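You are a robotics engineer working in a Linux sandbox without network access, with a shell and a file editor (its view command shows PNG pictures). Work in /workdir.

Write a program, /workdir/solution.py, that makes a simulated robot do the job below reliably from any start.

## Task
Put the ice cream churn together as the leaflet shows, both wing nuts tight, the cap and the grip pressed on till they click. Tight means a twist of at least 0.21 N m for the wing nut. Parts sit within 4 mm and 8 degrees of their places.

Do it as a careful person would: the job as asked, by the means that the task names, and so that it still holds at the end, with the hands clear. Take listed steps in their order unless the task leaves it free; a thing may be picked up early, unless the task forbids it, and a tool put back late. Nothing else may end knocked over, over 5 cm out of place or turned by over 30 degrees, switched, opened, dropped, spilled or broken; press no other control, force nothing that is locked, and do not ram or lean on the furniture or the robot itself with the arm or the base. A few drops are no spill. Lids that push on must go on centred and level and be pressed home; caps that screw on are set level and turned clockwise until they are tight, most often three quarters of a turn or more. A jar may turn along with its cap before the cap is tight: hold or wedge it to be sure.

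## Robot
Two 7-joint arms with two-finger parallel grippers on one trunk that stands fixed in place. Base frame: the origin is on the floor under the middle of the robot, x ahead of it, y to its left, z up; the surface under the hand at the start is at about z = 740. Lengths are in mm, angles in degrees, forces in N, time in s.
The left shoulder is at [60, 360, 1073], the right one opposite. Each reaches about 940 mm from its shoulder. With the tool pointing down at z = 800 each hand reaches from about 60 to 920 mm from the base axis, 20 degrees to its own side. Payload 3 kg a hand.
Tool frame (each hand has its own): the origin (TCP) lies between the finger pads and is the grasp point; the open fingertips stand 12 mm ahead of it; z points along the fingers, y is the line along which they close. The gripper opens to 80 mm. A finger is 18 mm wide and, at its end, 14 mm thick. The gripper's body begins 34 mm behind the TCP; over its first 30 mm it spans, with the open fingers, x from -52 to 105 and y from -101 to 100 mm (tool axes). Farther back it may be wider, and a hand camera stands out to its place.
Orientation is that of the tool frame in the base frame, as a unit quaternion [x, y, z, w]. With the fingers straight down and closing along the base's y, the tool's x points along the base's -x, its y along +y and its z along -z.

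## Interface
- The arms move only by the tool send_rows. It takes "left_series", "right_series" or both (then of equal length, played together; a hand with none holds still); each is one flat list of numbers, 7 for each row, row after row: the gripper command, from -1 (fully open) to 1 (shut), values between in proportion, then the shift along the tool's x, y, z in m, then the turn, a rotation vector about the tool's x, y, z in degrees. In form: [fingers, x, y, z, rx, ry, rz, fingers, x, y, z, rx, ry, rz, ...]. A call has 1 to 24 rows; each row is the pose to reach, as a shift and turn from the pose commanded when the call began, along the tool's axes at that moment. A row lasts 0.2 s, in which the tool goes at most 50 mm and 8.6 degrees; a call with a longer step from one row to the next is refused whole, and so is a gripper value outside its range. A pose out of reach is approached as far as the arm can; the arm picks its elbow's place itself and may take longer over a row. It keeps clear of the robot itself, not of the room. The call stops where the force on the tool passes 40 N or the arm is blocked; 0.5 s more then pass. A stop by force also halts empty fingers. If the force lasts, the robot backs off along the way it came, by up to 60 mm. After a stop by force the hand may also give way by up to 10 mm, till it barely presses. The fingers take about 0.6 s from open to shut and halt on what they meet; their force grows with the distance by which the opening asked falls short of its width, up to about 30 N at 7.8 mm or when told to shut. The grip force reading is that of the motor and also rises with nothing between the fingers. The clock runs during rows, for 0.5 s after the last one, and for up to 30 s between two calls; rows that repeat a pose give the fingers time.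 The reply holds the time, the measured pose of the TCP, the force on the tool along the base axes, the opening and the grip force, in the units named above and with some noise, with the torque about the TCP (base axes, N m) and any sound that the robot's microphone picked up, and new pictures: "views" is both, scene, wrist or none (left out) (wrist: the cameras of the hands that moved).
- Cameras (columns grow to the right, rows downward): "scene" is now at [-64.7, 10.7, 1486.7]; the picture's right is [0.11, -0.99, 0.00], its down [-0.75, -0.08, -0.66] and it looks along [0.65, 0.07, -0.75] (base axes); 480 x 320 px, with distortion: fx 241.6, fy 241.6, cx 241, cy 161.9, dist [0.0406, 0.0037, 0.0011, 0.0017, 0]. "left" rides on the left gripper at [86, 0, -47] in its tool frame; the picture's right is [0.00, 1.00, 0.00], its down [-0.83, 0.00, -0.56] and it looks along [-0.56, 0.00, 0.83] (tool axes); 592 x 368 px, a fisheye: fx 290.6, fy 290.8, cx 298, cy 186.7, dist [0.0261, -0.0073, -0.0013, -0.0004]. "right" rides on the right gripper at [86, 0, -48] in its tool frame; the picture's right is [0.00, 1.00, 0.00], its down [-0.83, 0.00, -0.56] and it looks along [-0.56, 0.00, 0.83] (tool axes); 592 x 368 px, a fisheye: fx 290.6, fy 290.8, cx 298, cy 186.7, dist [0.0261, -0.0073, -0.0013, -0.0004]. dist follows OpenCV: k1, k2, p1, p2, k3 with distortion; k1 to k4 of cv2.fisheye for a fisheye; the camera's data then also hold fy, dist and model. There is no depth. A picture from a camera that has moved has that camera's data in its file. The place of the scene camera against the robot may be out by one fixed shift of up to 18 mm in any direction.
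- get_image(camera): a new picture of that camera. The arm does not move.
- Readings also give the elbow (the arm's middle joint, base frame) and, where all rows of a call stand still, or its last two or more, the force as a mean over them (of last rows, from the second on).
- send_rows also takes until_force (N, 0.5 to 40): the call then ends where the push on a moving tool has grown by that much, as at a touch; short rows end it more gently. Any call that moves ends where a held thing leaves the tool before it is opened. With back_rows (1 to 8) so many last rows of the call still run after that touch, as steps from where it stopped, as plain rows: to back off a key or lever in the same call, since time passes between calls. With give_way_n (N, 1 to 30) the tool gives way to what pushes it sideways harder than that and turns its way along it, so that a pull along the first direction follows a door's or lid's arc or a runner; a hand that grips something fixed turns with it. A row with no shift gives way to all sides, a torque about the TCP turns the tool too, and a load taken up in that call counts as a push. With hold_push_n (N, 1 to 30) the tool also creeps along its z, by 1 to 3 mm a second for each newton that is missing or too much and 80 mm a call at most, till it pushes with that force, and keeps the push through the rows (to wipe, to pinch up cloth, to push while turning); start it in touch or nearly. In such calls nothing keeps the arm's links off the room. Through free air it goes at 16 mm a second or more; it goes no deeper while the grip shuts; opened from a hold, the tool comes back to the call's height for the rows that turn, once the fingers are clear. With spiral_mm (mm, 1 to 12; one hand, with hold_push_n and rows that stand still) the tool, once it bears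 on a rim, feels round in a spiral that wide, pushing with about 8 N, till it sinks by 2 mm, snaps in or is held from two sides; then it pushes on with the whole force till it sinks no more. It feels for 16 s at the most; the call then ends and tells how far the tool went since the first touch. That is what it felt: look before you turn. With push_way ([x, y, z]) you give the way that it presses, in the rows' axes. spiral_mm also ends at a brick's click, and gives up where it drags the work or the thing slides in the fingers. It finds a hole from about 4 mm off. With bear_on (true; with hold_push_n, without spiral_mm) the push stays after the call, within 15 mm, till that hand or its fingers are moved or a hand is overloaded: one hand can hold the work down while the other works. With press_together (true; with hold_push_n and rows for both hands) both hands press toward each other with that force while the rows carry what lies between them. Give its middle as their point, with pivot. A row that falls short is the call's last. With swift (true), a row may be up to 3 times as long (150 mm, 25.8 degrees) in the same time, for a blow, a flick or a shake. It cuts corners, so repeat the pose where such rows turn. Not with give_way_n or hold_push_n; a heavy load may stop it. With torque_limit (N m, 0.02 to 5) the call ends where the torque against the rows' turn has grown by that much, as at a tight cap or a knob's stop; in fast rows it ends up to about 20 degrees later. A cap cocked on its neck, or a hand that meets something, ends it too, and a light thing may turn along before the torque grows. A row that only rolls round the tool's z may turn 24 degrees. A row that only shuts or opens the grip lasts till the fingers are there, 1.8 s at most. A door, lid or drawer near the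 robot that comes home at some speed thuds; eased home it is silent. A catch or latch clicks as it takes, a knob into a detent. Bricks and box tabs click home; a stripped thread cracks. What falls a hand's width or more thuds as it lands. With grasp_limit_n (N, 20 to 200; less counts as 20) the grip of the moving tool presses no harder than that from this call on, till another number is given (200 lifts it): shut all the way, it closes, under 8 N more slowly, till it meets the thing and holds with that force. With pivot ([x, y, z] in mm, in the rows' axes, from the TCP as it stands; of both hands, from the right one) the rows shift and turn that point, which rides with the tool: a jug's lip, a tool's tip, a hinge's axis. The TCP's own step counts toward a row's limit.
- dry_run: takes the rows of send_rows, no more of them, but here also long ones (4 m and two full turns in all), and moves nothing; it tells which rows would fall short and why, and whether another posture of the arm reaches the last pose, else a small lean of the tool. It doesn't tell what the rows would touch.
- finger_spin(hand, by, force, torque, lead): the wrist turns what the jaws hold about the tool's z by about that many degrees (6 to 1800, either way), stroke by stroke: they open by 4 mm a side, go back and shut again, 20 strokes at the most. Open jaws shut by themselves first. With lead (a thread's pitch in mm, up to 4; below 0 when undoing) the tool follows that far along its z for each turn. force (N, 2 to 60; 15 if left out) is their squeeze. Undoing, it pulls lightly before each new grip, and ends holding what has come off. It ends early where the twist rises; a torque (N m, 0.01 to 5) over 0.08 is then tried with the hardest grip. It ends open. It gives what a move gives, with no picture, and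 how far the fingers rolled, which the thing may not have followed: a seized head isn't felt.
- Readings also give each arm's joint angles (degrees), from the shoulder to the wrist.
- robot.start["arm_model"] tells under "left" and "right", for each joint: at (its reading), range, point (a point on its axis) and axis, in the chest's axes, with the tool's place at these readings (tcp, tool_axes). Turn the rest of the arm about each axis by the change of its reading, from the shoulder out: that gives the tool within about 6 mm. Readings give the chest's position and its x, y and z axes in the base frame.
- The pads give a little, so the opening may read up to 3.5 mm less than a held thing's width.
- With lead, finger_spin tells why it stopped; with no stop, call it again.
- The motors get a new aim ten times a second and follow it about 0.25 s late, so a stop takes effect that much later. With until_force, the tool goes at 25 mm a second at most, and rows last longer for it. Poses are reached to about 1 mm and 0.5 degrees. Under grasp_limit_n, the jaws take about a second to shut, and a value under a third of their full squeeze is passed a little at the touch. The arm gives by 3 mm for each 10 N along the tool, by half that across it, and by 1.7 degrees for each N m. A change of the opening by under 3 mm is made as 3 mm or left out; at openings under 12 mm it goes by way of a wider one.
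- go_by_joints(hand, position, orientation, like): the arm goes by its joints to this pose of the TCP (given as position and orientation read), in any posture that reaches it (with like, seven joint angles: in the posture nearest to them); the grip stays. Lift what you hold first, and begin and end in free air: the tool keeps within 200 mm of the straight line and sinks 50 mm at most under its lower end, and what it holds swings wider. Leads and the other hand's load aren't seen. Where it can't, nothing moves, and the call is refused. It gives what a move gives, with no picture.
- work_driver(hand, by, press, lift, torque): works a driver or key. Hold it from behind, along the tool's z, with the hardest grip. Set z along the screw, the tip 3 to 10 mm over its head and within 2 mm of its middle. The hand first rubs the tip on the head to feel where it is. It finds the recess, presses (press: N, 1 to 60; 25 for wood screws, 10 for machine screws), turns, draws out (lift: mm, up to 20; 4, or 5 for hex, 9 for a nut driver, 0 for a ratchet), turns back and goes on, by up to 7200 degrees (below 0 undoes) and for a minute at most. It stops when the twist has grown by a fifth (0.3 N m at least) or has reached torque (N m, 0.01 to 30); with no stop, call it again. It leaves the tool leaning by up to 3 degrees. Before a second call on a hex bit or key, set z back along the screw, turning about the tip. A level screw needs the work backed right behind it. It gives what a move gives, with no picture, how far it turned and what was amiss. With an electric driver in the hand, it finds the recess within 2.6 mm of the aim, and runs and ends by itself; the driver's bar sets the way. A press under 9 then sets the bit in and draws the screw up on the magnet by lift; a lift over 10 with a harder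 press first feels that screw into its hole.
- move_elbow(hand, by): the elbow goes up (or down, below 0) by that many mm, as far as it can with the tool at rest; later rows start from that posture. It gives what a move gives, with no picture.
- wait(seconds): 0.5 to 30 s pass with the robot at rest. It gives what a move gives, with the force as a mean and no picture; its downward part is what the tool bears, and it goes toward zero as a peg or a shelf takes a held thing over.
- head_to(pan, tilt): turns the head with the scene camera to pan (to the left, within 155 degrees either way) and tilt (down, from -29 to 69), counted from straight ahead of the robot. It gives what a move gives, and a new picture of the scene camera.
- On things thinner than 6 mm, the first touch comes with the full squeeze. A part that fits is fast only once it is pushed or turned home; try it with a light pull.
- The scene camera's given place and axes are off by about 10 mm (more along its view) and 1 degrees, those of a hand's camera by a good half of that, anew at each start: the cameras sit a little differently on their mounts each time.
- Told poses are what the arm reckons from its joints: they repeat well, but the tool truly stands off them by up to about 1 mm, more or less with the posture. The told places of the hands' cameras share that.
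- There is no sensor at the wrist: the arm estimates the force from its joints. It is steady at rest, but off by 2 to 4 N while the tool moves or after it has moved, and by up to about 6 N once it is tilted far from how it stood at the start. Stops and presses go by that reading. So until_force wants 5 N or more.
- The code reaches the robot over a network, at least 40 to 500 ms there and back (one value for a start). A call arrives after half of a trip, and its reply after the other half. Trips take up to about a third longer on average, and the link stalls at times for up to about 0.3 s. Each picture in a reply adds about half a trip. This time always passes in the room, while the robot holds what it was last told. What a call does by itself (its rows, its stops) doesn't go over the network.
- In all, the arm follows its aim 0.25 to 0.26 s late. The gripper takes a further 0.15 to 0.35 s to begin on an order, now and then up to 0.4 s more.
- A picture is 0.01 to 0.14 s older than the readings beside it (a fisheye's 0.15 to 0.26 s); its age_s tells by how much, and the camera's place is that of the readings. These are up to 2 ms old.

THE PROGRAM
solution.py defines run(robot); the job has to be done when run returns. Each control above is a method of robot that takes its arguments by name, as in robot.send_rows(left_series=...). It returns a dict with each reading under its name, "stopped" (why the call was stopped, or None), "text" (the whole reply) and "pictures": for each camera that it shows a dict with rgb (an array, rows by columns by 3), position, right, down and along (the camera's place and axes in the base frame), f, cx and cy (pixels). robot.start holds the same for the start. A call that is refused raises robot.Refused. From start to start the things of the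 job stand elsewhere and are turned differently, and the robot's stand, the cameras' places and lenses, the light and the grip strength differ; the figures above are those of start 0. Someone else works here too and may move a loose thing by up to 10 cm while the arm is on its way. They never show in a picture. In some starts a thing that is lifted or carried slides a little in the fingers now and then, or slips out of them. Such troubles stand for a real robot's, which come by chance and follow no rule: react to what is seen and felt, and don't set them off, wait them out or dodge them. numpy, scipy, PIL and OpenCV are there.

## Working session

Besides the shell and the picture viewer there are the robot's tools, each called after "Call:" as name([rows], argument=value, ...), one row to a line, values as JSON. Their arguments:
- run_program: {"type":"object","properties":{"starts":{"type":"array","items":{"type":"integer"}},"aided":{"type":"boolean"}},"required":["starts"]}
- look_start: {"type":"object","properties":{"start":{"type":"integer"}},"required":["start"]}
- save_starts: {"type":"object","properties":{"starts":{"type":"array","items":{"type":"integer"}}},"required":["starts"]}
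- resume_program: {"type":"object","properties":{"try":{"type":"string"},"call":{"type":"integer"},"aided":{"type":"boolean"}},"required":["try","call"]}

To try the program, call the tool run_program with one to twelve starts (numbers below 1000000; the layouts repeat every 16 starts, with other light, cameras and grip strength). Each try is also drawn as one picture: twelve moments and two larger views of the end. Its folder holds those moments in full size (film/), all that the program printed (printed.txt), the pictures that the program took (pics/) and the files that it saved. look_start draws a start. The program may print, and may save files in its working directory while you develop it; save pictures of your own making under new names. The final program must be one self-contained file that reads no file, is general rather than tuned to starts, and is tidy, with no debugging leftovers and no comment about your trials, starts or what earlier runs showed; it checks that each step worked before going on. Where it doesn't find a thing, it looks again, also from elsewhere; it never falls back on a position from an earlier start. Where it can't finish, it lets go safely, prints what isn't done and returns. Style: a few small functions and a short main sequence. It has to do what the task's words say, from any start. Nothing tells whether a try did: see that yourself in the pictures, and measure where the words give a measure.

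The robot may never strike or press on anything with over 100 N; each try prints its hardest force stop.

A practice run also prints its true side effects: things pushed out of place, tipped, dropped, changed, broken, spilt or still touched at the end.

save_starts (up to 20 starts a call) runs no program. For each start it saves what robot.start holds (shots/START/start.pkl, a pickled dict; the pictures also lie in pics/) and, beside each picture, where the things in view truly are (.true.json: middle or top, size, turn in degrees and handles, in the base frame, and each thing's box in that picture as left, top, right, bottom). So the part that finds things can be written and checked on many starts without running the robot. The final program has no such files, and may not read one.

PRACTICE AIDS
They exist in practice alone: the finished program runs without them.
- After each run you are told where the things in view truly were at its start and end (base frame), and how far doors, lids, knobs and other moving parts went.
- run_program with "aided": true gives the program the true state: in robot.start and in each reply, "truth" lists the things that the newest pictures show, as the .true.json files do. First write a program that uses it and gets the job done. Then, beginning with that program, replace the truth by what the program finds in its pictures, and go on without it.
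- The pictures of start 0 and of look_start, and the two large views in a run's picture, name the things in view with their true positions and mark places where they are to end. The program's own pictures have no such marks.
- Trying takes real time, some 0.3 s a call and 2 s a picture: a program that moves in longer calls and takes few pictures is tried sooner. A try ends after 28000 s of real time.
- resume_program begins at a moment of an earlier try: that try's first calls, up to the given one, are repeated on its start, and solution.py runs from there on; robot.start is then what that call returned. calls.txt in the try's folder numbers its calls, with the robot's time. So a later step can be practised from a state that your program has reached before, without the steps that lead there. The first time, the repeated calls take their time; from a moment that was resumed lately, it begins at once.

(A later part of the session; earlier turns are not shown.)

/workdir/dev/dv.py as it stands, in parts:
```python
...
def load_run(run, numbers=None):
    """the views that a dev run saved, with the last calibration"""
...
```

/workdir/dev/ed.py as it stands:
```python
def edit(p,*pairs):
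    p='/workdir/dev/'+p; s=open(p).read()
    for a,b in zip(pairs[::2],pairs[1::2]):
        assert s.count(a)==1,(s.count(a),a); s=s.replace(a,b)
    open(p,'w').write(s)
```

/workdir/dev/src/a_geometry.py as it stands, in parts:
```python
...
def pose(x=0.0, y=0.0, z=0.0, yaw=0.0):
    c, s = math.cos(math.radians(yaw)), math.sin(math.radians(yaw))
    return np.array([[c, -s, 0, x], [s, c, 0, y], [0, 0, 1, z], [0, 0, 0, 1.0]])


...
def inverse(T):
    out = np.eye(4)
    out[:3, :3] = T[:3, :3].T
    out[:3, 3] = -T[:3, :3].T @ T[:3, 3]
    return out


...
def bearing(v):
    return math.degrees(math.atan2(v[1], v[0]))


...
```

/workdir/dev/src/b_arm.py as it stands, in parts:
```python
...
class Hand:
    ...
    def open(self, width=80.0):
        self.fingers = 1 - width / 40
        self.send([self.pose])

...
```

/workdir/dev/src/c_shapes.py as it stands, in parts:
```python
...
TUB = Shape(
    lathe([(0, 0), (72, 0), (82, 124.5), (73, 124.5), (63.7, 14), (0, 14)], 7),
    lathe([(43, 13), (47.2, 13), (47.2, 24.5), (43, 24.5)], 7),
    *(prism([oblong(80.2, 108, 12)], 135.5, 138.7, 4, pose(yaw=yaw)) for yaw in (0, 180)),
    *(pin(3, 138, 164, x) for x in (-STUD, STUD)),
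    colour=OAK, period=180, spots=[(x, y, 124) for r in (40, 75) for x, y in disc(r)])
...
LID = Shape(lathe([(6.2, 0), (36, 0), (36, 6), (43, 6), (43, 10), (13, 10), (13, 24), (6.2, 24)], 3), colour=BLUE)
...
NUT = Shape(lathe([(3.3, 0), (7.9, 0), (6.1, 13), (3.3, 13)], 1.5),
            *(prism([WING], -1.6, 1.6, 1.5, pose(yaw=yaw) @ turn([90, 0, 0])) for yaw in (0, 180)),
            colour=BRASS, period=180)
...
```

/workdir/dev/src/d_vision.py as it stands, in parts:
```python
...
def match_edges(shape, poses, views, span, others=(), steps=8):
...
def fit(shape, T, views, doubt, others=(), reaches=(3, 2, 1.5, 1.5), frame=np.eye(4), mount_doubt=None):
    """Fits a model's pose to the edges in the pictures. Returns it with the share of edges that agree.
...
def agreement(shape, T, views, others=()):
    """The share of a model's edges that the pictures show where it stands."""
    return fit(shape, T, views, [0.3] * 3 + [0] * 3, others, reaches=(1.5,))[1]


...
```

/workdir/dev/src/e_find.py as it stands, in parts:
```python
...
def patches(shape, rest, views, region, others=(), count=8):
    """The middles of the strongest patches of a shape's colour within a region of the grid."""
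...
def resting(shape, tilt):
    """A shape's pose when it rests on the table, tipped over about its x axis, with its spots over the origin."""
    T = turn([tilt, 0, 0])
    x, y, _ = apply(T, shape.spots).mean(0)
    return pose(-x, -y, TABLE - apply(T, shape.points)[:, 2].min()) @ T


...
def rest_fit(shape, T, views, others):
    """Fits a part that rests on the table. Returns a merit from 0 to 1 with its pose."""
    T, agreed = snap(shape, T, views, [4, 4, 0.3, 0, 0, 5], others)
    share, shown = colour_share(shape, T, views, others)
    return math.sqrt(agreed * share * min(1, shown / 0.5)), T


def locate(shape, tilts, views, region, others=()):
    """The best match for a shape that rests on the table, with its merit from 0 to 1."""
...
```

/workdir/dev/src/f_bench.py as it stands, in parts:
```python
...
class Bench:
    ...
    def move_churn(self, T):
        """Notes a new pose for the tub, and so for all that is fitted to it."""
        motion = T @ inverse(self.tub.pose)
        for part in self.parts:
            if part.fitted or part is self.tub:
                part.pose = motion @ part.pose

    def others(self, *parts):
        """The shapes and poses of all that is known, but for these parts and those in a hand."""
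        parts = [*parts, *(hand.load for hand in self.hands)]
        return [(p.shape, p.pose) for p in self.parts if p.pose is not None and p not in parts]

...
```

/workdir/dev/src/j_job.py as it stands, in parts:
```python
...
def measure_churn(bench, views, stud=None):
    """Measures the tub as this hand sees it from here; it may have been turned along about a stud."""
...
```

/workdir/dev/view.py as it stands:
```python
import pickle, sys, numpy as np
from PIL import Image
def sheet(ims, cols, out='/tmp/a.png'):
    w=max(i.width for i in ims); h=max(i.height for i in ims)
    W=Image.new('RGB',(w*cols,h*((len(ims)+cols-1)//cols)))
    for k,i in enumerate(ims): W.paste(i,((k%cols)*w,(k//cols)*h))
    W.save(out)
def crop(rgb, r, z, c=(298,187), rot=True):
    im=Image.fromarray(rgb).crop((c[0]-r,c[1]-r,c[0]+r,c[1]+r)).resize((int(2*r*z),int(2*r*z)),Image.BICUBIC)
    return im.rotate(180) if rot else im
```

```bash
cd /workdir/dev; cat src/j_job.py src/k_fasten.py src/l_main.py; cat z_log.py z_tr.py
```

```text
# ---------------------------------------------------------------- bringing a part to its seat

def measure_churn(bench, views, stud=None):
    """Measures the tub as this hand sees it from here; it may have been turned along about a stud."""
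    T = settled(bench.tub.pose)
    if stud is not None:
        T = match_edges(TUB, [about(stud, pose(yaw=-angle)) @ T for angle in range(0, 41, 2)], views, 2, steps=2)[0]
    T, agreed = snap(TUB, T, views, [2, 2, 1, 0, 0, 1], bench.others(bench.tub))
    bench.move_churn(T)
    return agreed


def measure_fitted(bench, part, views, doubt):
    """Measures a part on the churn. It keeps its pose if too little of it shows."""
    T, agreed = fit(part.shape, part.pose, views, doubt, bench.others(part), (5, 3, 2, 1.5, 1.5))
    if agreed > 0.3:
        part.pose = T
    return agreed


def sight(bench, hand, host, seat, heights):
    """Lowers the held part by stages over its seat on a host, and measures both on the way. Returns the seat's pose."""
    views = []
    for above in heights:
        T = carry_pose(hand, host.pose @ seat @ pose(z=above))
        if views:
            hand.move(T, until_force=10)
        else:
            travel(bench, hand, T)
        views.append(hand.look())
        measure_load(hand, views[-1])
        measure_churn(bench, views)
    if host is not bench.tub:
        measure_fitted(bench, host, views, [0.7, 0.7, 0, 0, 0, 2])
    return host.pose @ seat


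def height(hand, seat):
    """How far the held part is above its seat."""
    return (inverse(seat) @ hand.load.pose)[2, 3]


def steer(hand, seat, mouth):
    """Lowers the held part to the height where it enters, by short steps that each bring it nearer to the axis."""
    for count, above in enumerate(np.linspace(height(hand, seat), mouth, 5)[1:], 1):
        if descend(hand, seat, above, share=1 / count):
            return


def push(hand, force, **options):
    """Presses straight down, with the fingers as they are."""
    hand.send([hand.pose] * 4, hold_push_n=force, push_way=(-hand.pose[2, :3]).tolist(), **options)


def slide_on(bench, hand, seat, rest=1.5):
    """Lowers the held part to within rest of its seat, feeling for the way in at a rim. Returns whether it got there."""
    for feel in ({}, {}, {"spiral_mm": 2.5}, {"spiral_mm": 2.5}):
        descend(hand, seat, -1.5, 1.5, share=0)
        if height(hand, seat) > rest:
            push(hand, 7, **feel)
        if height(hand, seat) < rest:
            return True
    return False


def lower_dasher(bench, hand, seat):
    """Lowers the dasher into the middle of the can. Returns whether it got there."""
    before = hand.grasp
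    descend(hand, seat, 97, share=0)
    measure_load(hand, hand.look())
    if np.linalg.norm(turn_of(inverse(before) @ hand.grasp)) > 1.5 or descend(hand, seat, 14, 3, 8, share=0):
        return False
    view = hand.look()
    measure_load(hand, view)
    measure_churn(bench, [view])
    measure_fitted(bench, bench.can, [view], [1, 1, 0, 0, 0, 0])
    seat = pose(*(bench.can.pose - seat)[:2, 3]) @ seat
    steer(hand, seat, 3)
    return slide_on(bench, hand, seat)


def lower_lid(bench, hand, seat):
    """Slides the lid down the shaft as far as the gripper can follow, and centres it over the can."""
    if not slide_on(bench, hand, seat @ pose(z=24)):
        return False
    steer(hand, pose(*(bench.can.pose - seat)[:2, 3]) @ seat, 11)
    return True


def inspect(bench, hand, part):
    """Measures a part on the churn from two sides. Returns the share of its edges that agree."""
    views, way = [hand.look()], hand.chain.sign * np.sign(-45 - hand.chain.twist(hand.pose))
    aside = about(part.pose[:3, 3], pose(yaw=55 * way)) @ hand.pose
    if posture(hand, aside, bench.obstacles()) > 8:
        travel(bench, hand, aside)
        views.append(hand.look())
    measure_churn(bench, views)
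    part.pose, agreed = snap(part.shape, part.pose, views, [1, 1, 3, 2, 2, 4], bench.others(part))
    if bench.dasher.fitted:
        measure_fitted(bench, bench.dasher, views, [1, 1, 0, 0, 0, 3])
    if bench.crank.fitted:
        measure_fitted(bench, bench.crank, views, [0.7, 0.7, 0.7, 1.5, 1.5, 3])
    return agreed


# ---------------------------------------------------------------- fastening

TIGHT = 0.3


def spin(hand, centre, angle, step=22.5, **options):
    """Turns the tool clockwise about a vertical axis. Returns why it stopped, or None."""
    count = max(math.ceil(abs(angle) / step), 1)
    return hand.send([about(centre, pose(yaw=-angle * (k + 1) / count)) @ hand.pose for k in range(count)], **options)


def wound(hand):
    """How far clockwise the wrist stands from the middle of its turn."""
    return -hand.chain.sign * (hand.chain.twist(hand.pose) + 45)


def start_nut(bench, hand, seat):
    """Sets a nut on its stud and gives it its first turn. Returns whether the stud has entered it."""
    descend(hand, seat, 0, 0.6, share=0)
    spin(hand, seat[:3, 3], max(105 - wound(hand), 20), 15, hold_push_n=5)
    return slide_on(bench, hand, seat, 8.5)


def regrip(bench, hand, nut, offset):
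    """Winds the open fingers back, measures the nut, and shuts them on it at an angle to its wings."""
    hand.open(46)
    spin(hand, nut.pose[:3, 3], -75 - wound(hand))
    views = [hand.look()]
    measure_churn(bench, views, nut.pose[:3, 3])
    turned = [nut.pose @ pose(yaw=yaw) for yaw in range(0, 180, 8)]
    nut.pose = match_edges(NUT, turned, views, 0.8, bench.others(nut), 1)[0]
    if measure_fitted(bench, nut, views, [0.1, 0.1, 1, 0, 0, 5]) < 0.3:
        raise Failed("the wing nut is not on its stud")
    yaw = yaw_pitch(hand.pose)[0]
    yaw += wrap(bearing(nut.pose[:3, 0]) + offset - yaw + 30, 180) - 30
    hand.follow([tool_at(*nut.pose[:2, 3], nut.pose[2, 3] + 20, yaw)])
    hand.shut()


def run_down(hand, nut, idle, **options):
    """One stroke with a nut held by its wing tips, which slip once it is down. Returns whether they did."""
    while wound(hand) < 100:
        before = hand.pose
        stopped = spin(hand, nut.pose[:3, 3], min(106 - wound(hand), 92), torque_limit=0.35, **options)
        nut.pose = raised(nut.pose, -abs(turn_of(inverse(before) @ hand.pose)[2]) / 360)
        if stopped or hand.width < 29:
            return True
        idle.append(hand.torque[2])
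    return False


def tighten(bench, hand, nut, idle):
    """One stroke by short steps with a nut held by its hub. Returns whether it is tight."""
    twists, before = [0.0] * 3, bench.tub.pose
    while wound(hand) < 105:
        spin(hand, nut.pose[:3, 3], 5, 2.5)
        twists.append(hand.torque[2] - np.mean(idle))
        if np.mean(twists[-4:]) > TIGHT:
            return True
        if np.mean(twists[-4:]) > TIGHT / 2:
            measure_churn(bench, [hand.look()], nut.pose[:3, 3])
            if abs(turn_of(inverse(before) @ bench.tub.pose)[2]) > 8:
                return True
    return False


def screw_down(bench, hand, nut):
    """Turns a nut down its stud till it is tight."""
    idle, down = [0.0], False
    for _ in range(24):
        regrip(bench, hand, nut, -20 if down else 90)
        gap = nut.pose[2, 3] - bench.yoke.pose[2, 3] - 12
        if not down:
            down = run_down(hand, nut, idle, **({"hold_push_n": 5} if gap > 4.5 else {})) and gap < 2
        elif tighten(bench, hand, nut, idle):
            hand.open(46)
            return
    raise Failed("the wing nut did not get tight")


def heard(hand, *sounds):
    return any(line.startswith("heard") and sound in line for line in hand.reply["text"].splitlines() for sound in sounds)


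def press_home(bench, hand, part):
    """Presses on a part's top with the shut fingertips, harder and harder, till it clicks."""
    top = apply(part.pose, part.shape.high[2] * UP)
    hand.fingers = 1.0
    travel(bench, hand, tool_at(*top[:2], top[2] + 30, yaw_pitch(hand.pose)[0]))
    hand.move(tool_at(*top[:2], top[2] + 8, yaw_pitch(hand.pose)[0]), step=1.5, until_force=6)
    for _ in range(16):
        if heard(hand, "snap", "click") or hand.force[2] > 38:
            break
        hand.send([raised(hand.pose, -0.5), raised(hand.pose, -1)])
    clicked = heard(hand, "snap", "click")
    hand.move(raised(hand.pose, 30))
    if not clicked:
        raise Failed(f"the {part.name} did not click")


def shake_lid(bench, hand):
    """Moves the dasher round the can's middle, so that a lid that rests on the rim drops in."""
    x, y, z = apply(bench.dasher.pose, 155 * UP)
    yaw = yaw_pitch(hand.pose)[0]
    yaw += wrap(bearing(bench.dasher.pose[:3, 0]) - yaw, 90)
    hand.fingers = 1 - 24 / 40
    travel(bench, hand, tool_at(x, y, z + 25, yaw))
    hand.move(tool_at(x, y, z, yaw), until_force=8)
    hand.shut()
    middle = tool_at(*bench.can.pose[:2, 3], z, yaw)
    hand.send([pose(*1.8 * heading(angle) + 2 * UP) @ middle for angle in range(0, 540, 30)] + [raised(middle, 2), middle])
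    let_go(hand, 60)


# ---------------------------------------------------------------- the job

ANY_YAW = range(0, 360, 30)

Step = collections.namedtuple("Step", "part host x z yaws looks mouth lower")


def leaflet(bench):
    """The steps in their order.

    A part sits at x and z on its host, turned by one of the yaws. It is looked at from the heights in looks over that
    seat and enters at mouth; lower takes it on from there.
    """
    b = bench
    return [Step(b.can, b.tub, 0, 14, ANY_YAW, (170, 90, 22), 12, slide_on),
            Step(b.dasher, b.can, 0, 4, range(0, 360, 90), (166, 136, 112), 102, lower_dasher),
            Step(b.lid, b.dasher, 0, 95, ANY_YAW, (135, 105, 80), 67, lower_lid),
            Step(b.yoke, b.tub, 0, 139.7, (0, 180), (100, 60, 35), 25, slide_on),
            Step(b.nuts[0], b.tub, STUD, 151.7, ANY_YAW, (70, 40, 22), 13.5, start_nut),
            Step(b.nuts[1], b.tub, -STUD, 151.7, ANY_YAW, (70, 40, 22), 13.5, start_nut),
            Step(b.bush, b.dasher, 0, 121.7, ANY_YAW, (105, 75, 52), 40, slide_on),
            Step(b.crank, b.dasher, 0, 141.7, (0,), (85, 55, 32), 19, slide_on),
            Step(b.cap, b.dasher, 0, 159.7, ANY_YAW, (70, 40, 19), 9, set_on_bead),
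            Step(b.grip, b.crank, CRANK_PIN, 8, ANY_YAW, (95, 65, 41), 31, set_on_bead)]


def set_on_bead(bench, hand, seat):
    return slide_on(bench, hand, seat, 4.5)


def place(bench, step):
    """Fetches a part and lowers it onto its seat. Returns the hand, which has let go of it."""
    part, host = step.part, step.host
    seats = [level(host.pose @ pose(step.x, 0, step.z + 10 * (part is bench.lid), yaw)) for yaw in step.yaws]
    transfer = fetch(bench, part, seats, step.looks[0], 5 if part.shape is NUT else 90)
    hand, seat = transfer.hand, pose(step.x, 0, step.z, bearing(transfer.goal[:3, 0]) - bearing(host.pose[:3, 0]))
    for _ in range(3):
        at = sight(bench, hand, host, seat, step.looks)
        steer(hand, at, step.mouth)
        if step.lower(bench, hand, at):
            part.fitted = True
            let_go(hand, 0 if part.shape is NUT else 60)
            part.pose = part.pose if part.shape is NUT else host.pose @ seat
            return hand
        hand.move(raised(hand.pose, step.looks[0] - height(hand, at)), step=10)
    raise Failed(f"the {part.name} did not go on")


def seated(bench, hand, step):
    """Looks whether a part sits in its place."""
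    agreed = inspect(bench, hand, step.part)
    step.part.pose = step.part.shape.aligned(step.part.pose, bench.tub.pose)
    off = inverse(step.host.pose @ pose(step.x, 0, step.z)) @ step.part.pose
    good = agreed > 0.3 and np.linalg.norm(off[:2, 3]) < 3.5 and abs(off[2, 3]) < 2.5 and lean(off) < 3.5
    if good and step.part is not bench.crank:
        step.part.pose = pose(*step.part.pose[:2, 3], apply(step.host.pose, [step.x, 0, step.z])[2], bearing(step.part.pose[:3, 0]))
    return good


def install(bench, step):
    part = step.part
    for _ in range(5):
        try:
            if part.pose is None:
                find(bench, [part])
            hand = place(bench, step)
        except Dropped:
            continue
        if part.shape is NUT:
            screw_down(bench, hand, part)
            hand.move(backed(hand.pose, 60))
        if part in (bench.cap, bench.grip):
            press_home(bench, hand, part)
        if seated(bench, hand, step):
            return
        if part is bench.lid:
            shake_lid(bench, hand)
            if seated(bench, hand, step):
                return
        break
    raise Failed(f"the {part.name} is not in its place")


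def run(robot):
    bench = Bench(robot)
    try:
        survey(bench)
        for step in leaflet(bench):
            install(bench, step)
    except Failed as trouble:
        print(trouble)
    for hand in bench.hands:
        travel_alone(bench, hand, parked(hand))


# ---- DEV ONLY
import pickle, time as _time, sys as _sys, functools, traceback
np.set_printoptions(precision=1, suppress=True, linewidth=200)
_LOG = open('log.txt', 'w'); _NV = [0]; _T0 = _time.time(); _B = []; _CALLS = [0]; _LAST = [None]
def _fmt(x):
    if isinstance(x, (float, np.floating)): return '%.2f' % x
    if isinstance(x, np.ndarray) and x.shape == (4, 4): return '<%.1f %.1f %.1f y%.1f l%.1f>' % (*x[:3, 3], bearing(x[:3, 0]), lean(x))
    if isinstance(x, Part): return x.name
    if isinstance(x, Hand): return x.side
    if isinstance(x, Transfer): return 'Tr(%s yp%s w%.0f goal%s)' % (x.hand.side, np.round(yaw_pitch(x.goal @ x.tool)), x.width, _fmt(x.goal))
    if isinstance(x, tuple): return '(' + ' '.join(map(_fmt, x)) + ')'
    return str(x)
def log(*a):
    t = max([h.reply['time_s'] for h in _B[0].hands]) if _B else 0
    print('%.0f #%d v%d' % (t, _CALLS[0], _NV[0] - 1), *map(_fmt, a), file=_LOG, flush=True)
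class _Proxy:
    def __init__(s, robot): s._r = robot; s.start = robot.start; s.Refused = robot.Refused
    def __getattr__(s, n):
        f = getattr(s._r, n)
        def g(**k):
            r = f(**k); _CALLS[0] += 1; _LAST[0] = r
            extra = [l for l in r['text'].split('\n') if l and not l.startswith(('left_', 'right_', 'time_s', 'chest', 'head ', 'pictures', 'views', 'left joints allow', 'right joints allow', 'stopped in'))]
            if r.get('stopped') or extra:
                side = 'left' if 'left_series' in k or k.get('hand') == 'left' else 'right'
                log('   >', n, (r.get('stopped') or '').split(';')[0][8:110], '|'.join(extra)[:300], 'F', np.array(r.get(side + '_contact_force', 0)), 'z', r.get(side + '_position', [0] * 3)[2])
            return r
        return g
def _state(b): return dict(parts=[(p.pose, p.fitted) for p in b.parts], mount=[h.mount for h in b.hands], tint=[h.table_tint for h in b.hands])
_look = Hand.look
def _look2(self):
    v = _look(self); pic = dict(self.reply['pictures'][self.side]); pic['rgb'] = cv2.imencode('.png', pic['rgb'])[1]
    d = dict(pic=pic, pose=self.pose, width=self.width, side=self.side, t=self.reply['time_s'], by=_sys._getframe(1).f_code.co_name,
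             load=_B[0].parts.index(self.load) if self.load else None, state=_state(_B[0]), truth=self.reply.get('truth'))
    v.number = _NV[0]; _NV[0] += 1
    pickle.dump(d, open('v%03d.pkl' % v.number, 'wb'))
    return v
Hand.look = _look2
_binit = Bench.__init__
def _binit2(self, robot): _binit(self, _Proxy(robot)); _B[:] = [self]
Bench.__init__ = _binit2
def checkpoint(b, name):
    pickle.dump(dict(_state(b), top=b.top, walls=b.walls, fingers=[h.fingers for h in b.hands], calls=_CALLS[0], at=[h.pose for h in b.hands],
                     loads=[(b.parts.index(h.load), h.grasp) if h.load else None for h in b.hands]), open(f'cp_{name}.pkl', 'wb'))
    log('CHECKPOINT', name, 'real %.0f' % (_time.time() - _T0))
def restore(robot, path):
    b = Bench(robot); c = pickle.load(open('/workdir/runs/' + path + '.pkl', 'rb'))
    for p, (T, f) in zip(b.parts, c['parts']): p.pose, p.fitted = T, f
    for h, m, t, f, l in zip(b.hands, c['mount'], c['tint'], c['fingers'], c['loads']):
        h.mount, h.table_tint, h.fingers = m, t, f
        if l: h.hold(b.parts[l[0]], l[1])
    assert all(np.linalg.norm(h.pose - T) < 1.5 for h, T in zip(b.hands, c['at'])), 'replay diverged'
    b.top, b.walls, _CALLS[0] = c['top'], c['walls'], c['calls']
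    return b
def trace(name, show=lambda a, k, r: ()):
    f = globals()[name]
    @functools.wraps(f)
    def g(*a, **k):
        try: r = f(*a, **k)
        except Failed as e: log(name, 'FAILED', e); raise
        log(name, *[x for x in a if isinstance(x, (Part, Hand))], '->', r, *show(a, k, r)); return r
    globals()[name] = g
def _g(h): return np.r_[h.grasp[:3, 3], turn_of(h.grasp @ turn([0, 180, 0]))].round(2).tolist() if h.load else None
for _n, _s in dict(plan_next=None, find_again=lambda a, k, r: (a[1].pose,), approach=lambda a, k, r: (a[1].pose,), take=lambda a, k, r: ('w', a[2].hand.width),
                   measure_load=lambda a, k, r: (_g(a[0]),), set_down=None, find=None).items():
    if _n in globals(): trace(_n, *([_s] if _s else []))

def _off(a, k, r): return ('off %.2f %.2f %.1f' % tuple((a[0].load.pose - a[1])[:3, 3]), a[0].force) if a[0].load else ()
trace('sight', lambda a, k, r: ('tub', a[0].tub.pose)); trace('steer', _off); trace('slide_on', lambda a, k, r: _off(a[1:], k, r)); trace('fetch'); trace('lower_dasher'); trace('lower_lid', lambda a, k, r: _off(a[1:], k, r))
trace('inspect', lambda a, k, r: (a[2].pose, 'tub', a[0].tub.pose, *([a[0].dasher.pose] if a[0].dasher.fitted else []), *([a[0].crank.pose] if a[0].crank.fitted else []))); trace('seated'); trace('shake_lid'); trace('press_home')
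trace('regrip', lambda a, k, r: (a[2].pose, 'w', a[1].width, 'tub', a[0].tub.pose)); trace('run_down', lambda a, k, r: (a[0].width,)); trace('tighten', lambda a, k, r: ('idle', np.mean(a[3]), np.std(a[3]), 'Mz', _TW[:], a[1].width, 'tub', a[0].tub.pose))
_TW = []; _spin = spin
def spin(h, c, a, step=22.5, **k):
    r = _spin(h, c, a, step, **k)
    if a == 5: _TW.append(int(round(100 * h.torque[2])))
    else: _TW.clear()
    return r
_send = Hand.send
def _send2(h, *a, **k):
    r = _send(h, *a, **k)
    if _sys._getframe(1).f_code.co_name == 'press_home': log('  press z %.1f' % h.pose[2, 3], h.force)
    return r
Hand.send = _send2
_install = install; _survey = survey
def install(b, step): _install(b, step); checkpoint(b, step.part.name.split()[-1] + str(b.parts.index(step.part)))
def survey(b): _survey(b); checkpoint(b, 'survey')
```

```bash
cd /workdir/dev; cat dv.py sv.py t_plan.py par.sh ed.py e_x.py; ls ../runs | tail -30; ls ../shots | head -40
```

```text
import pickle, time, glob, sys, os, json
from PIL import Image
from view import sheet
for f in sorted(glob.glob('/workdir/dev/src/[a-y]_*.py')): exec(compile(open(f).read(), f, 'exec'))
np.set_printoptions(precision=2, suppress=True, linewidth=200)
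class FH:
    def __init__(s, side): s.side = side; s.mount = np.zeros(6); s.load = None; s.table_tint = None
def mkview(d, H):
    h = H[d['side']]; h.pose = d['pose']; h.width = d['width']; h.load = None
    v = View(d['pic'], h)
    if h.table_tint is None:
        t = v.tint()[0][v.open_mask() > 0]; h.table_tint = complex(np.median(t.real), np.median(t.imag))
    return v
def hands(): return {'left': FH('left'), 'right': FH('right')}
NAMES = {'churn tub': 'tub', 'cream can': 'can', 'churn dasher': 'dasher', 'can lid': 'lid', 'churn yoke': 'yoke', 'bearing bush': 'bush', 'churn crank': 'crank', 'wing nut': 'nut', 'shaft cap': 'cap', 'crank grip': 'grip'}
def shape_of(n): return globals()[n.upper()]
def true_pose(t):
    n = NAMES[t['name']]; S = shape_of(n)
    R = pose(yaw=t['yaw']) @ (turn([0, -t['tilt'], 0]) if n == 'grip' else turn([t['tilt'], 0, 0]))
    return pose(*(np.array(t['centre']) - R[:3, :3] @ S.middle + (0.5 * UP if n in ('can', 'cap', 'grip') else 0))) @ R
def truth_of(s):
    tr = {}
    for f in glob.glob(f'/workdir/shots/{s}/pics/*.true.json'):
        j = json.load(open(f))
        for t in (j if isinstance(j, list) else j['things']):
            if t['name'] in NAMES: tr[(t['name'], tuple(t['centre']))] = t
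    return list(tr.values())
def overlay(v, items, z=400, pad=10, others=(), box=None):
    uv = np.concatenate([v.edges(S, T, others)[1] for S, T in items] + [np.zeros((0, 2))])
    if box is None:
        if not len(uv): return Image.new('RGB', (z, z))
        lo = np.maximum(uv.min(0) - pad, 0).astype(int); hi = np.minimum(uv.max(0) + pad, [592, 368]).astype(int)
    else: lo, hi = np.array(box[:2]), np.array(box[2:])
    im = v.rgb[lo[1]:hi[1], lo[0]:hi[0]]; k = z / max(im.shape[:2])
    im = cv2.resize(im, None, fx=k, fy=k, interpolation=cv2.INTER_CUBIC)
    for p in (uv - lo + 0.5) * k - 0.5: cv2.circle(im, (int(p[0] * 16), int(p[1] * 16)), 16, (255, 0, 255), -1, cv2.LINE_AA, 4)
    return Image.fromarray(im).rotate(180)
def load8(s, run='008', mounts=True):
    o = pickle.load(open(f'/workdir/runs/{run}_start{s}/over.pkl', 'rb')); H = hands()
    over = [mkview(d, H) for d in o['over']]; cal = [mkview(d, H) for d in o['cal']]
    if mounts:
        for k, m in pickle.load(open('/workdir/dev/mounts.pkl', 'rb'))[s].items(): H[k].mount = m
    return o, H, over, cal
def close13():
    c = pickle.load(open('/workdir/runs/004_start13/close.pkl', 'rb')); st = pickle.load(open('/workdir/shots/13/start.pkl', 'rb'))
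    H = hands(); H['right'].mount = np.array([-0.72, -1.13, -5.48, 0.02, -0.18, -0.31])
    if os.path.exists('/workdir/dev/m13.npy'): H['left'].mount = np.load('/workdir/dev/m13.npy')
    def told(p):
        T = np.eye(4); T[:3, :3] = np.array([p['right'], p['down'], p['along']]).T; T[:3, 3] = p['position']; return T
    cam = {}
    for s in H:
        T = np.eye(4); T[:3, :3] = Rotation.from_quat(st[s + '_orientation']).as_matrix(); T[:3, 3] = st[s + '_position']
        cam[s] = inverse(T) @ told(st['pictures'][s]); mkview(dict(side=s, pic=st['pictures'][s], pose=T, width=80), H)
    V = {}
    for k, ps in c.items():
        side = 'left' if k in ('dasher', 'dasher_b', 'lid', 'bush', 'nut') else 'right'
        V[k] = [mkview(dict(side=side, pic=p, pose=told(p) @ inverse(cam[side]), width=80), H) for p in ps]
    V['dasher'] += V.pop('dasher_b'); V['bush'] = V['bush'][:1]
    P = {}
    for t in truth_of(13):
        if NAMES[t['name']] != 'nut' or t['centre'][0] > 700: P[NAMES[t['name']]] = true_pose(t)
    return H, V, P
class FakeRobot:
    def __init__(s, start): s.start = pickle.load(open(f'/workdir/shots/{start}/start.pkl', 'rb'))
def true_bench(s):
    b = Bench(FakeRobot(s)); nuts = list(b.nuts)
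    tr = truth_of(s)
    if s < 12:
        o, H, over, cal = load8(s); tr = o['truth']
    for t in tr:
        n = NAMES.get(t['name'])
        if n is None: continue
        p = nuts.pop(0) if n == 'nut' else getattr(b, n); p.pose = true_pose(t)
        if n == 'grip': p.pose = p.pose @ pose(yaw=90 if (p.pose @ pose(yaw=90))[2, 1] > 0 else -90)
    if s < 12: b.map_table(over + cal)
    return b
class LP: pass
def load_run(run, numbers=None):
    """the views that a dev run saved, with the last calibration"""
    fs = sorted(glob.glob(f'/workdir/runs/{run}/v*.pkl')); H = hands(); V = {}
    last = pickle.load(open(fs[-1], 'rb'))['state']; b = Bench(FakeRobot(0))
    for h, m, t in zip(H.values(), last['mount'], last['tint']): h.mount, h.table_tint = m, t
    for f in fs:
        k = int(f[-7:-4])
        if numbers is not None and k not in numbers: continue
        d = pickle.load(open(f, 'rb')); d['pic']['rgb'] = cv2.imdecode(d['pic']['rgb'], 1); v = mkview(d, H)
        v.d = d; v.poses = [p for p, _ in d['state']['parts']]
        if d['load'] is not None: v.load = [(b.parts[d['load']].shape, v.poses[d['load']])]
        V[k] = v
    return V, H, b
"""sv.py size cols run/part:view ... : pictures with the model as believed just after them; a run holds on for the later items"""
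from dv import *
z=int(sys.argv[1]); cols=int(sys.argv[2]); ims=[]; names='tub lid yoke crank can nut0 nut1 grip bush dasher cap'.split()
for item in sys.argv[3:]:
    if '/' in item: r,item=item.split('/'); run=r.replace('_','_start')
    a=item.split(':'); k=int(a[-1]); V,H,b=load_run(run,{k,k+1}); v=V[k]
    if len(a)==1: ims.append(Image.fromarray(v.rgb).rotate(180).resize((z,z*368//592),Image.BICUBIC)); continue
    idx=[names.index(n) for n in a[0].split(',') if n in names]; nxt=V.get(k+1,v)
    P=[nxt.poses[i] if nxt.d['load']!=i and v.d['load']!=i and '<' not in a[0] else v.poses[i] for i in idx]
    oth=[(p.shape,T) for j,(p,T) in enumerate(zip(b.parts,v.poses)) if j not in idx and T is not None and j!=v.d['load']]
    box=None
    if a[0].endswith('@'):
        c=v.project(apply(v.tool,[[0,0,18]]))[0].astype(int); box=np.r_[c-85,c+85].clip(0)
    ims.append(overlay(v,[(b.parts[i].shape,T) for i,T in zip(idx,P)],z,others=oth,box=box))
sheet(ims,cols)
from dv import *
def seats(b):
    t=b.tub.pose; any_=range(0,360,30)
    S=lambda x,z,yaws:[t@pose(x,0,z,y) for y in yaws]
    return [(b.can,S(0,14,any_),150),(b.dasher,S(0,18,range(0,360,90)),150),(b.lid,S(0,113+10,any_),90),(b.yoke,S(0,140,(0,180)),90),
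      (b.nuts[0],S(95,151,any_),80),(b.nuts[1],S(-95,151,any_),80),(b.bush,S(0,140,any_),90),(b.crank,S(0,160,(0,)),80),(b.cap,S(0,178,any_),60),(b.grip,S(58,168,any_),80)]
for s in map(int,sys.argv[1:]):
    b=true_bench(s); line=f'{s}:'; t0=time.time()
    for part,goals,rise in seats(b):
        if part.pose is None: line+=f' {part.name}?'; continue
        line+=f' {part.name.split()[-1]}'
        for k in range(4):
            try: tr,final=plan_next(b,part,lambda:plan(b,part,goals,rise,b.hands,1.0,5 if part.shape is NUT else 90))
            except Failed: line+=' FAIL'; part.pose=goals[0]; break
            line+='[%s%d%s]'%(tr.hand.side[0],round(yaw_pitch(part.pose@tr.tool)[1]),'' if final else '>%d'%lean(tr.goal))
            part.pose=tr.goal
            if not final and lean(tr.goal)<30: part.pose=pose(*tr.goal[:2,3],740,bearing(tr.goal[:3,0]))
            if part is b.lid and final: part.pose=raised(part.pose,-10)
            if final: break
    print(line,'t%.0f'%(time.time()-t0),flush=True)
#!/bin/bash
# par.sh script a b c ... : splits the arguments over two processes
s=$1; shift; n=$(( ($# + 1) / 2 ))
export OMP_NUM_THREADS=1 OPENBLAS_NUM_THREADS=1
python3 $s "${@:1:$n}" > /tmp/o1 2>&1 &
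python3 $s "${@:$((n+1))}" > /tmp/o2 2>&1; wait; cat /tmp/o1 /tmp/o2
def edit(p,*pairs):
    p='/workdir/dev/'+p; s=open(p).read()
    for a,b in zip(pairs[::2],pairs[1::2]):
        assert s.count(a)==1,(s.count(a),a); s=s.replace(a,b)
    open(p,'w').write(s)
TIGHT = 0.42
008_start5
008_start6
008_start7
008_start8
008_start9
009_start12
009_start14
010_start11
010_start7
011_start11
012_start7
013_start7
014_start7
015_start11
015_start5
016_start0
016_start11
016_start5
016_start7
017_start0
018_start0
019_start0
020_start0
021_start0
022_start0
022_start10
022_start11
022_start2
022_start5
022_start8
0
1
10
11
12
13
14
15
2
3
4
5
6
7
8
9
```

```bash
cd /workdir/dev; python3 - <<'E'
from ed import edit
edit('src/f_bench.py','''        motion = T @ inverse(self.tub.pose)
        for part in self.parts:
            if part.fitted or part is self.tub:
                part.pose = motion @ part.pose
''','''        motion, self.tub.pose = T @ inverse(self.tub.pose), T
        for part in self.parts:
            if part.fitted:
                part.pose = motion @ part.pose
''')
edit('sv.py',"P=[nxt.poses[i] if nxt.d['load']!=i and v.d['load']!=i and '<' not in a[0] else v.poses[i] for i in idx]","P=[nxt.poses[i] if nxt.d['load']!=i and v.d['load']!=i and '<' not in a[0] and nxt.poses[i] is not None else v.poses[i] for i in idx]; idx=[i for i,T in zip(idx,P) if T is not None]; P=[T for T in P if T is not None]")
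E
python3 sv.py 400 3 022_5/nut0,@:76 75 022_11/nut0,@:70 022_8/36 37 38; tail -12 ../runs/022_start5/log.txt; tail -8 ../runs/022_start11/log.txt
```

```text
481 #213 v72 sight left tub -> <564.6 -26.5 891.7 y-147.3 l0.0> tub <560.0 68.4 740.0 y-87.3 l0.0>
487 #217 v72 steer left -> None off 0.09 -0.11 13.4 [-0.1 -0.3  0.1]
487 #218 v72    > send_rows in row 17 (left hand): the force on the tool changed by as much as was asked  F [-0.8  1.6  0.5] z 917.90
494 #220 v72    > send_rows in row 4 (left hand): the force on the tool changed by as much as was asked  F [0.2 1.7 1.2] z 916.80
495 #220 v72 slide_on left -> True off 0.20 -0.16 5.4 [0.2 1.7 1.2]
506 #227 v73 regrip left wing nut -> None <565.0 -27.0 897.6 y80.7 l0.6> w 31.60 tub <560.5 68.1 740.3 y-87.3 l0.0>
509 #229 v73 run_down left wing nut -> False 31.60
518 #234 v74 regrip left wing nut -> None <565.1 -27.3 897.2 y81.6 l0.6> w 32.00 tub <559.9 67.7 740.4 y-86.9 l0.0>
522 #236 v74 run_down left wing nut -> False 32.00
530 #241 v75 regrip left wing nut -> None <565.3 -27.3 896.7 y81.8 l0.6> w 31.80 tub <560.1 67.9 740.4 y-86.9 l0.0>
535 #243 v75 run_down left wing nut -> False 31.80
540 #246 v76 regrip FAILED the wing nut is not on its stud
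436 #201 v68 sight right tub -> <593.4 114.8 892.2 y-34.3 l0.0> tub <498.7 122.0 740.5 y-4.3 l0.0>
442 #205 v68 steer right -> None off 0.03 0.52 14.1 [-0.5  0.8 -1. ]
442 #206 v68    > send_rows in row 20 (right hand): the force on the tool changed by as much as was asked  F [0.2 1.3 0.6] z 916.50
448 #208 v68    > send_rows in row 4 (right hand): the force on the tool changed by as much as was asked  F [ 0.8 -0.1  0.2] z 916.30
450 #208 v68 slide_on right -> True off 0.86 0.18 5.4 [ 0.8 -0.1  0.2]
459 #215 v69 regrip right wing nut -> None <593.7 113.2 897.7 y-107.4 l0.1> w 31.60 tub <499.0 121.1 740.8 y-4.3 l0.0>
463 #217 v69 run_down right wing nut -> False 31.60
468 #220 v70 regrip FAILED the wing nut is not on its stud
```

View /tmp/a.png

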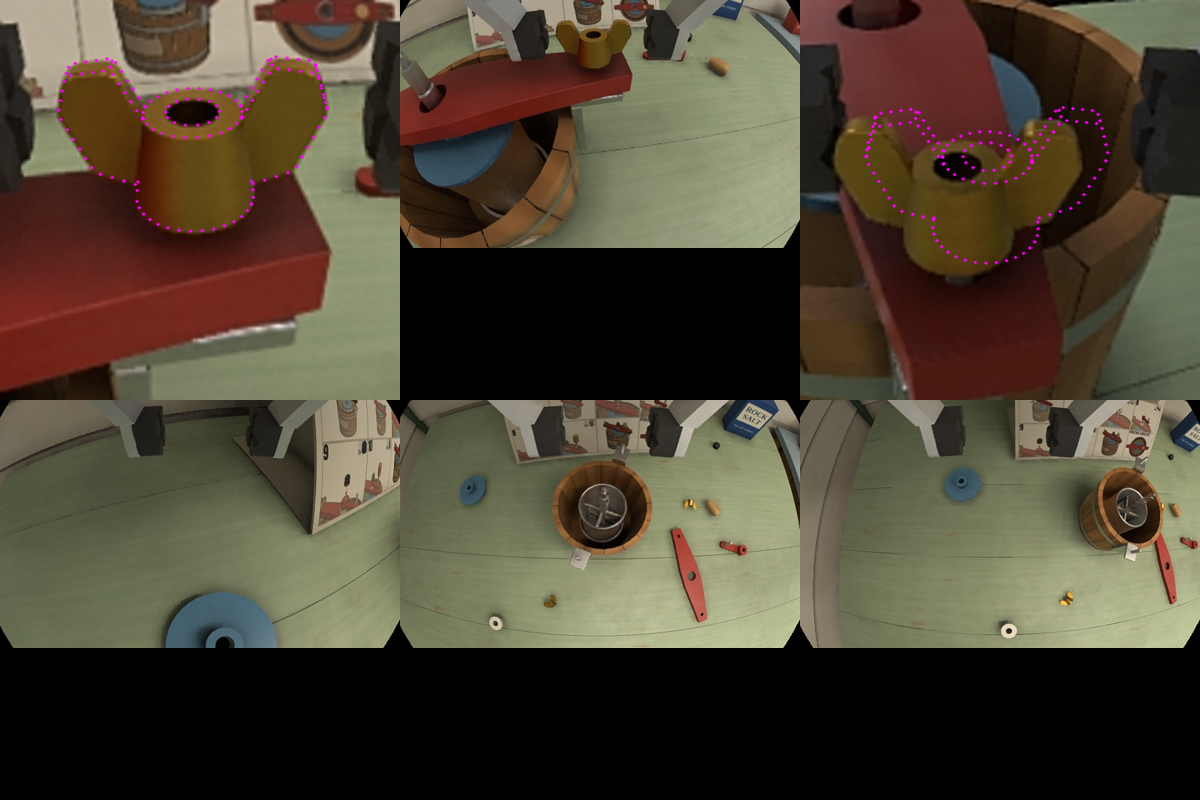

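```bash
cd /workdir/dev; cat > /tmp/t.py <<'E'
import sys; sys.path.insert(0,'/workdir/dev')
from dv import *
def setb(b,v):
    for p,(T,f) in zip(b.parts,v.d['state']['parts']): p.pose,p.fitted=(None if T is None else T.copy()),f
for run,k in (('022_start5',76),('022_start11',70)):
    V,H,b=load_run(run,{k}); v=V[k]; setb(b,v); nut=b.nuts[0]
    T0=b.tub.pose; print(T0[:3,3], agreement(TUB,T0,[v],b.others(b.tub)))
    print('churn',measure_churn(b,[v],nut.pose[:3,3]), b.tub.pose[:3,3], bearing(b.tub.pose[:3,0])-bearing(T0[:3,0]), nut.pose[:3,3])
    turned=[nut.pose@pose(yaw=y) for y in range(0,180,8)]
    T=match_edges(NUT,turned,[v],0.8,b.others(nut),1)[0]; print(T[:3,3],bearing(T[:3,0]),fit(NUT,T,[v],[.1,.1,1,0,0,5],b.others(nut),(5,3,2,1.5,1.5))[1])
    T=match_edges(NUT,turned,[v],6,b.others(nut),12)[0]; T,a=fit(NUT,T,[v],[1,1,1,0,0,5],b.others(nut),(5,3,2,1.5,1.5)); print(T[:3,3],bearing(T[:3,0]),a)
V,H,b=load_run('022_start8',{36,37,38}); setb(b,V[37])
c=pickle.load(open('/workdir/runs/022_start8/cp_survey.pkl','rb')); b.top=c['top']
vs=[V[36],V[37],V[38]]
for vv in (vs[:1],vs):
  print(patches(LID,resting(LID,0),vv,b.top,b.others(b.lid)))
  m,T=locate(LID,(0,),vv,b.top,b.others(b.lid)); print(m,T if T is None else T[:3,3])
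print(rest_fit(LID,pose(708,439,740),vs[1:],b.others(b.lid)))
E
python3 /tmp/t.py; grep -n -i "lid\|find" ../runs/022_start8/log.txt | tail -12
```

```text
[560.14  67.85 740.42] 0.6346703528005626
churn 0.6708019800642704 [559.91  68.   740.4 ] 2.4127724140259943 [569.08 -26.81 896.21]
[568.28 -27.61 896.21] 100.16964604192397 0.25769998088027496
[564.77 -27.19 896.4 ] 82.30129828456045 0.7816706284366808
[498.96 121.13 740.77] 0.41871176186267783
churn 0.7395791462087256 [499.85 119.75 740.48] -0.05696790390715023 [594.62 111.69 896.9 ]
[595.42 110.89 896.9 ] -51.50273244308287 0.21212193236498741
[595.5  108.3  897.92] 69.11284664555582 0.8280085221971272
[array([728. , 436. , 746.8])]
0.0 None
[array([712. , 440. , 746.8]), array([ 936. , -316. ,  746.8])]
0.6078200193104688 [ 952.3  -353.65  739.9 ]
(0.8747386546689784, array([[  1.  ,   0.  ,   0.  , 710.46],
       [  0.  ,   1.  ,  -0.  , 438.46],
       [ -0.  ,   0.  ,   1.  , 739.96],
       [  0.  ,   0.  ,   0.  ,   1.  ]]))
32:205 #91 v31 slide_on right -> True off -0.05 -0.38 0.7 [-0.3  1.4  3.4]
37:212 #96 v33 plan_next lid -> (Tr(left yp[-35.  -0.] w26 goal<618.8 94.8 863.2 y-19.7 l0.0>) True)
38:226 #100 v34 find_again lid -> True <788.8 432.2 740.2 y-0.6 l0.0>
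39:231 #103 v35 approach lid -> False <788.8 432.2 740.2 y-0.6 l0.0>
40:231 #103 v35 take lid -> False w 38.40
41:231 #103 v35 plan_next lid -> (Tr(left yp[-35.  -0.] w26 goal<618.8 94.8 863.2 y-19.7 l0.0>) True)
42:242 #109 v38 find -> None
43:242 #109 v38 find_again lid -> False <952.3 -353.6 739.9 y-0.1 l0.0>
44:242 #109 v38 approach lid -> False <952.3 -353.6 739.9 y-0.1 l0.0>
45:242 #109 v38 take lid -> False w 38.40
46:242 #109 v38 plan_next FAILED the lid is out of reach
47:242 #109 v38 fetch FAILED the lid is out of reach
```

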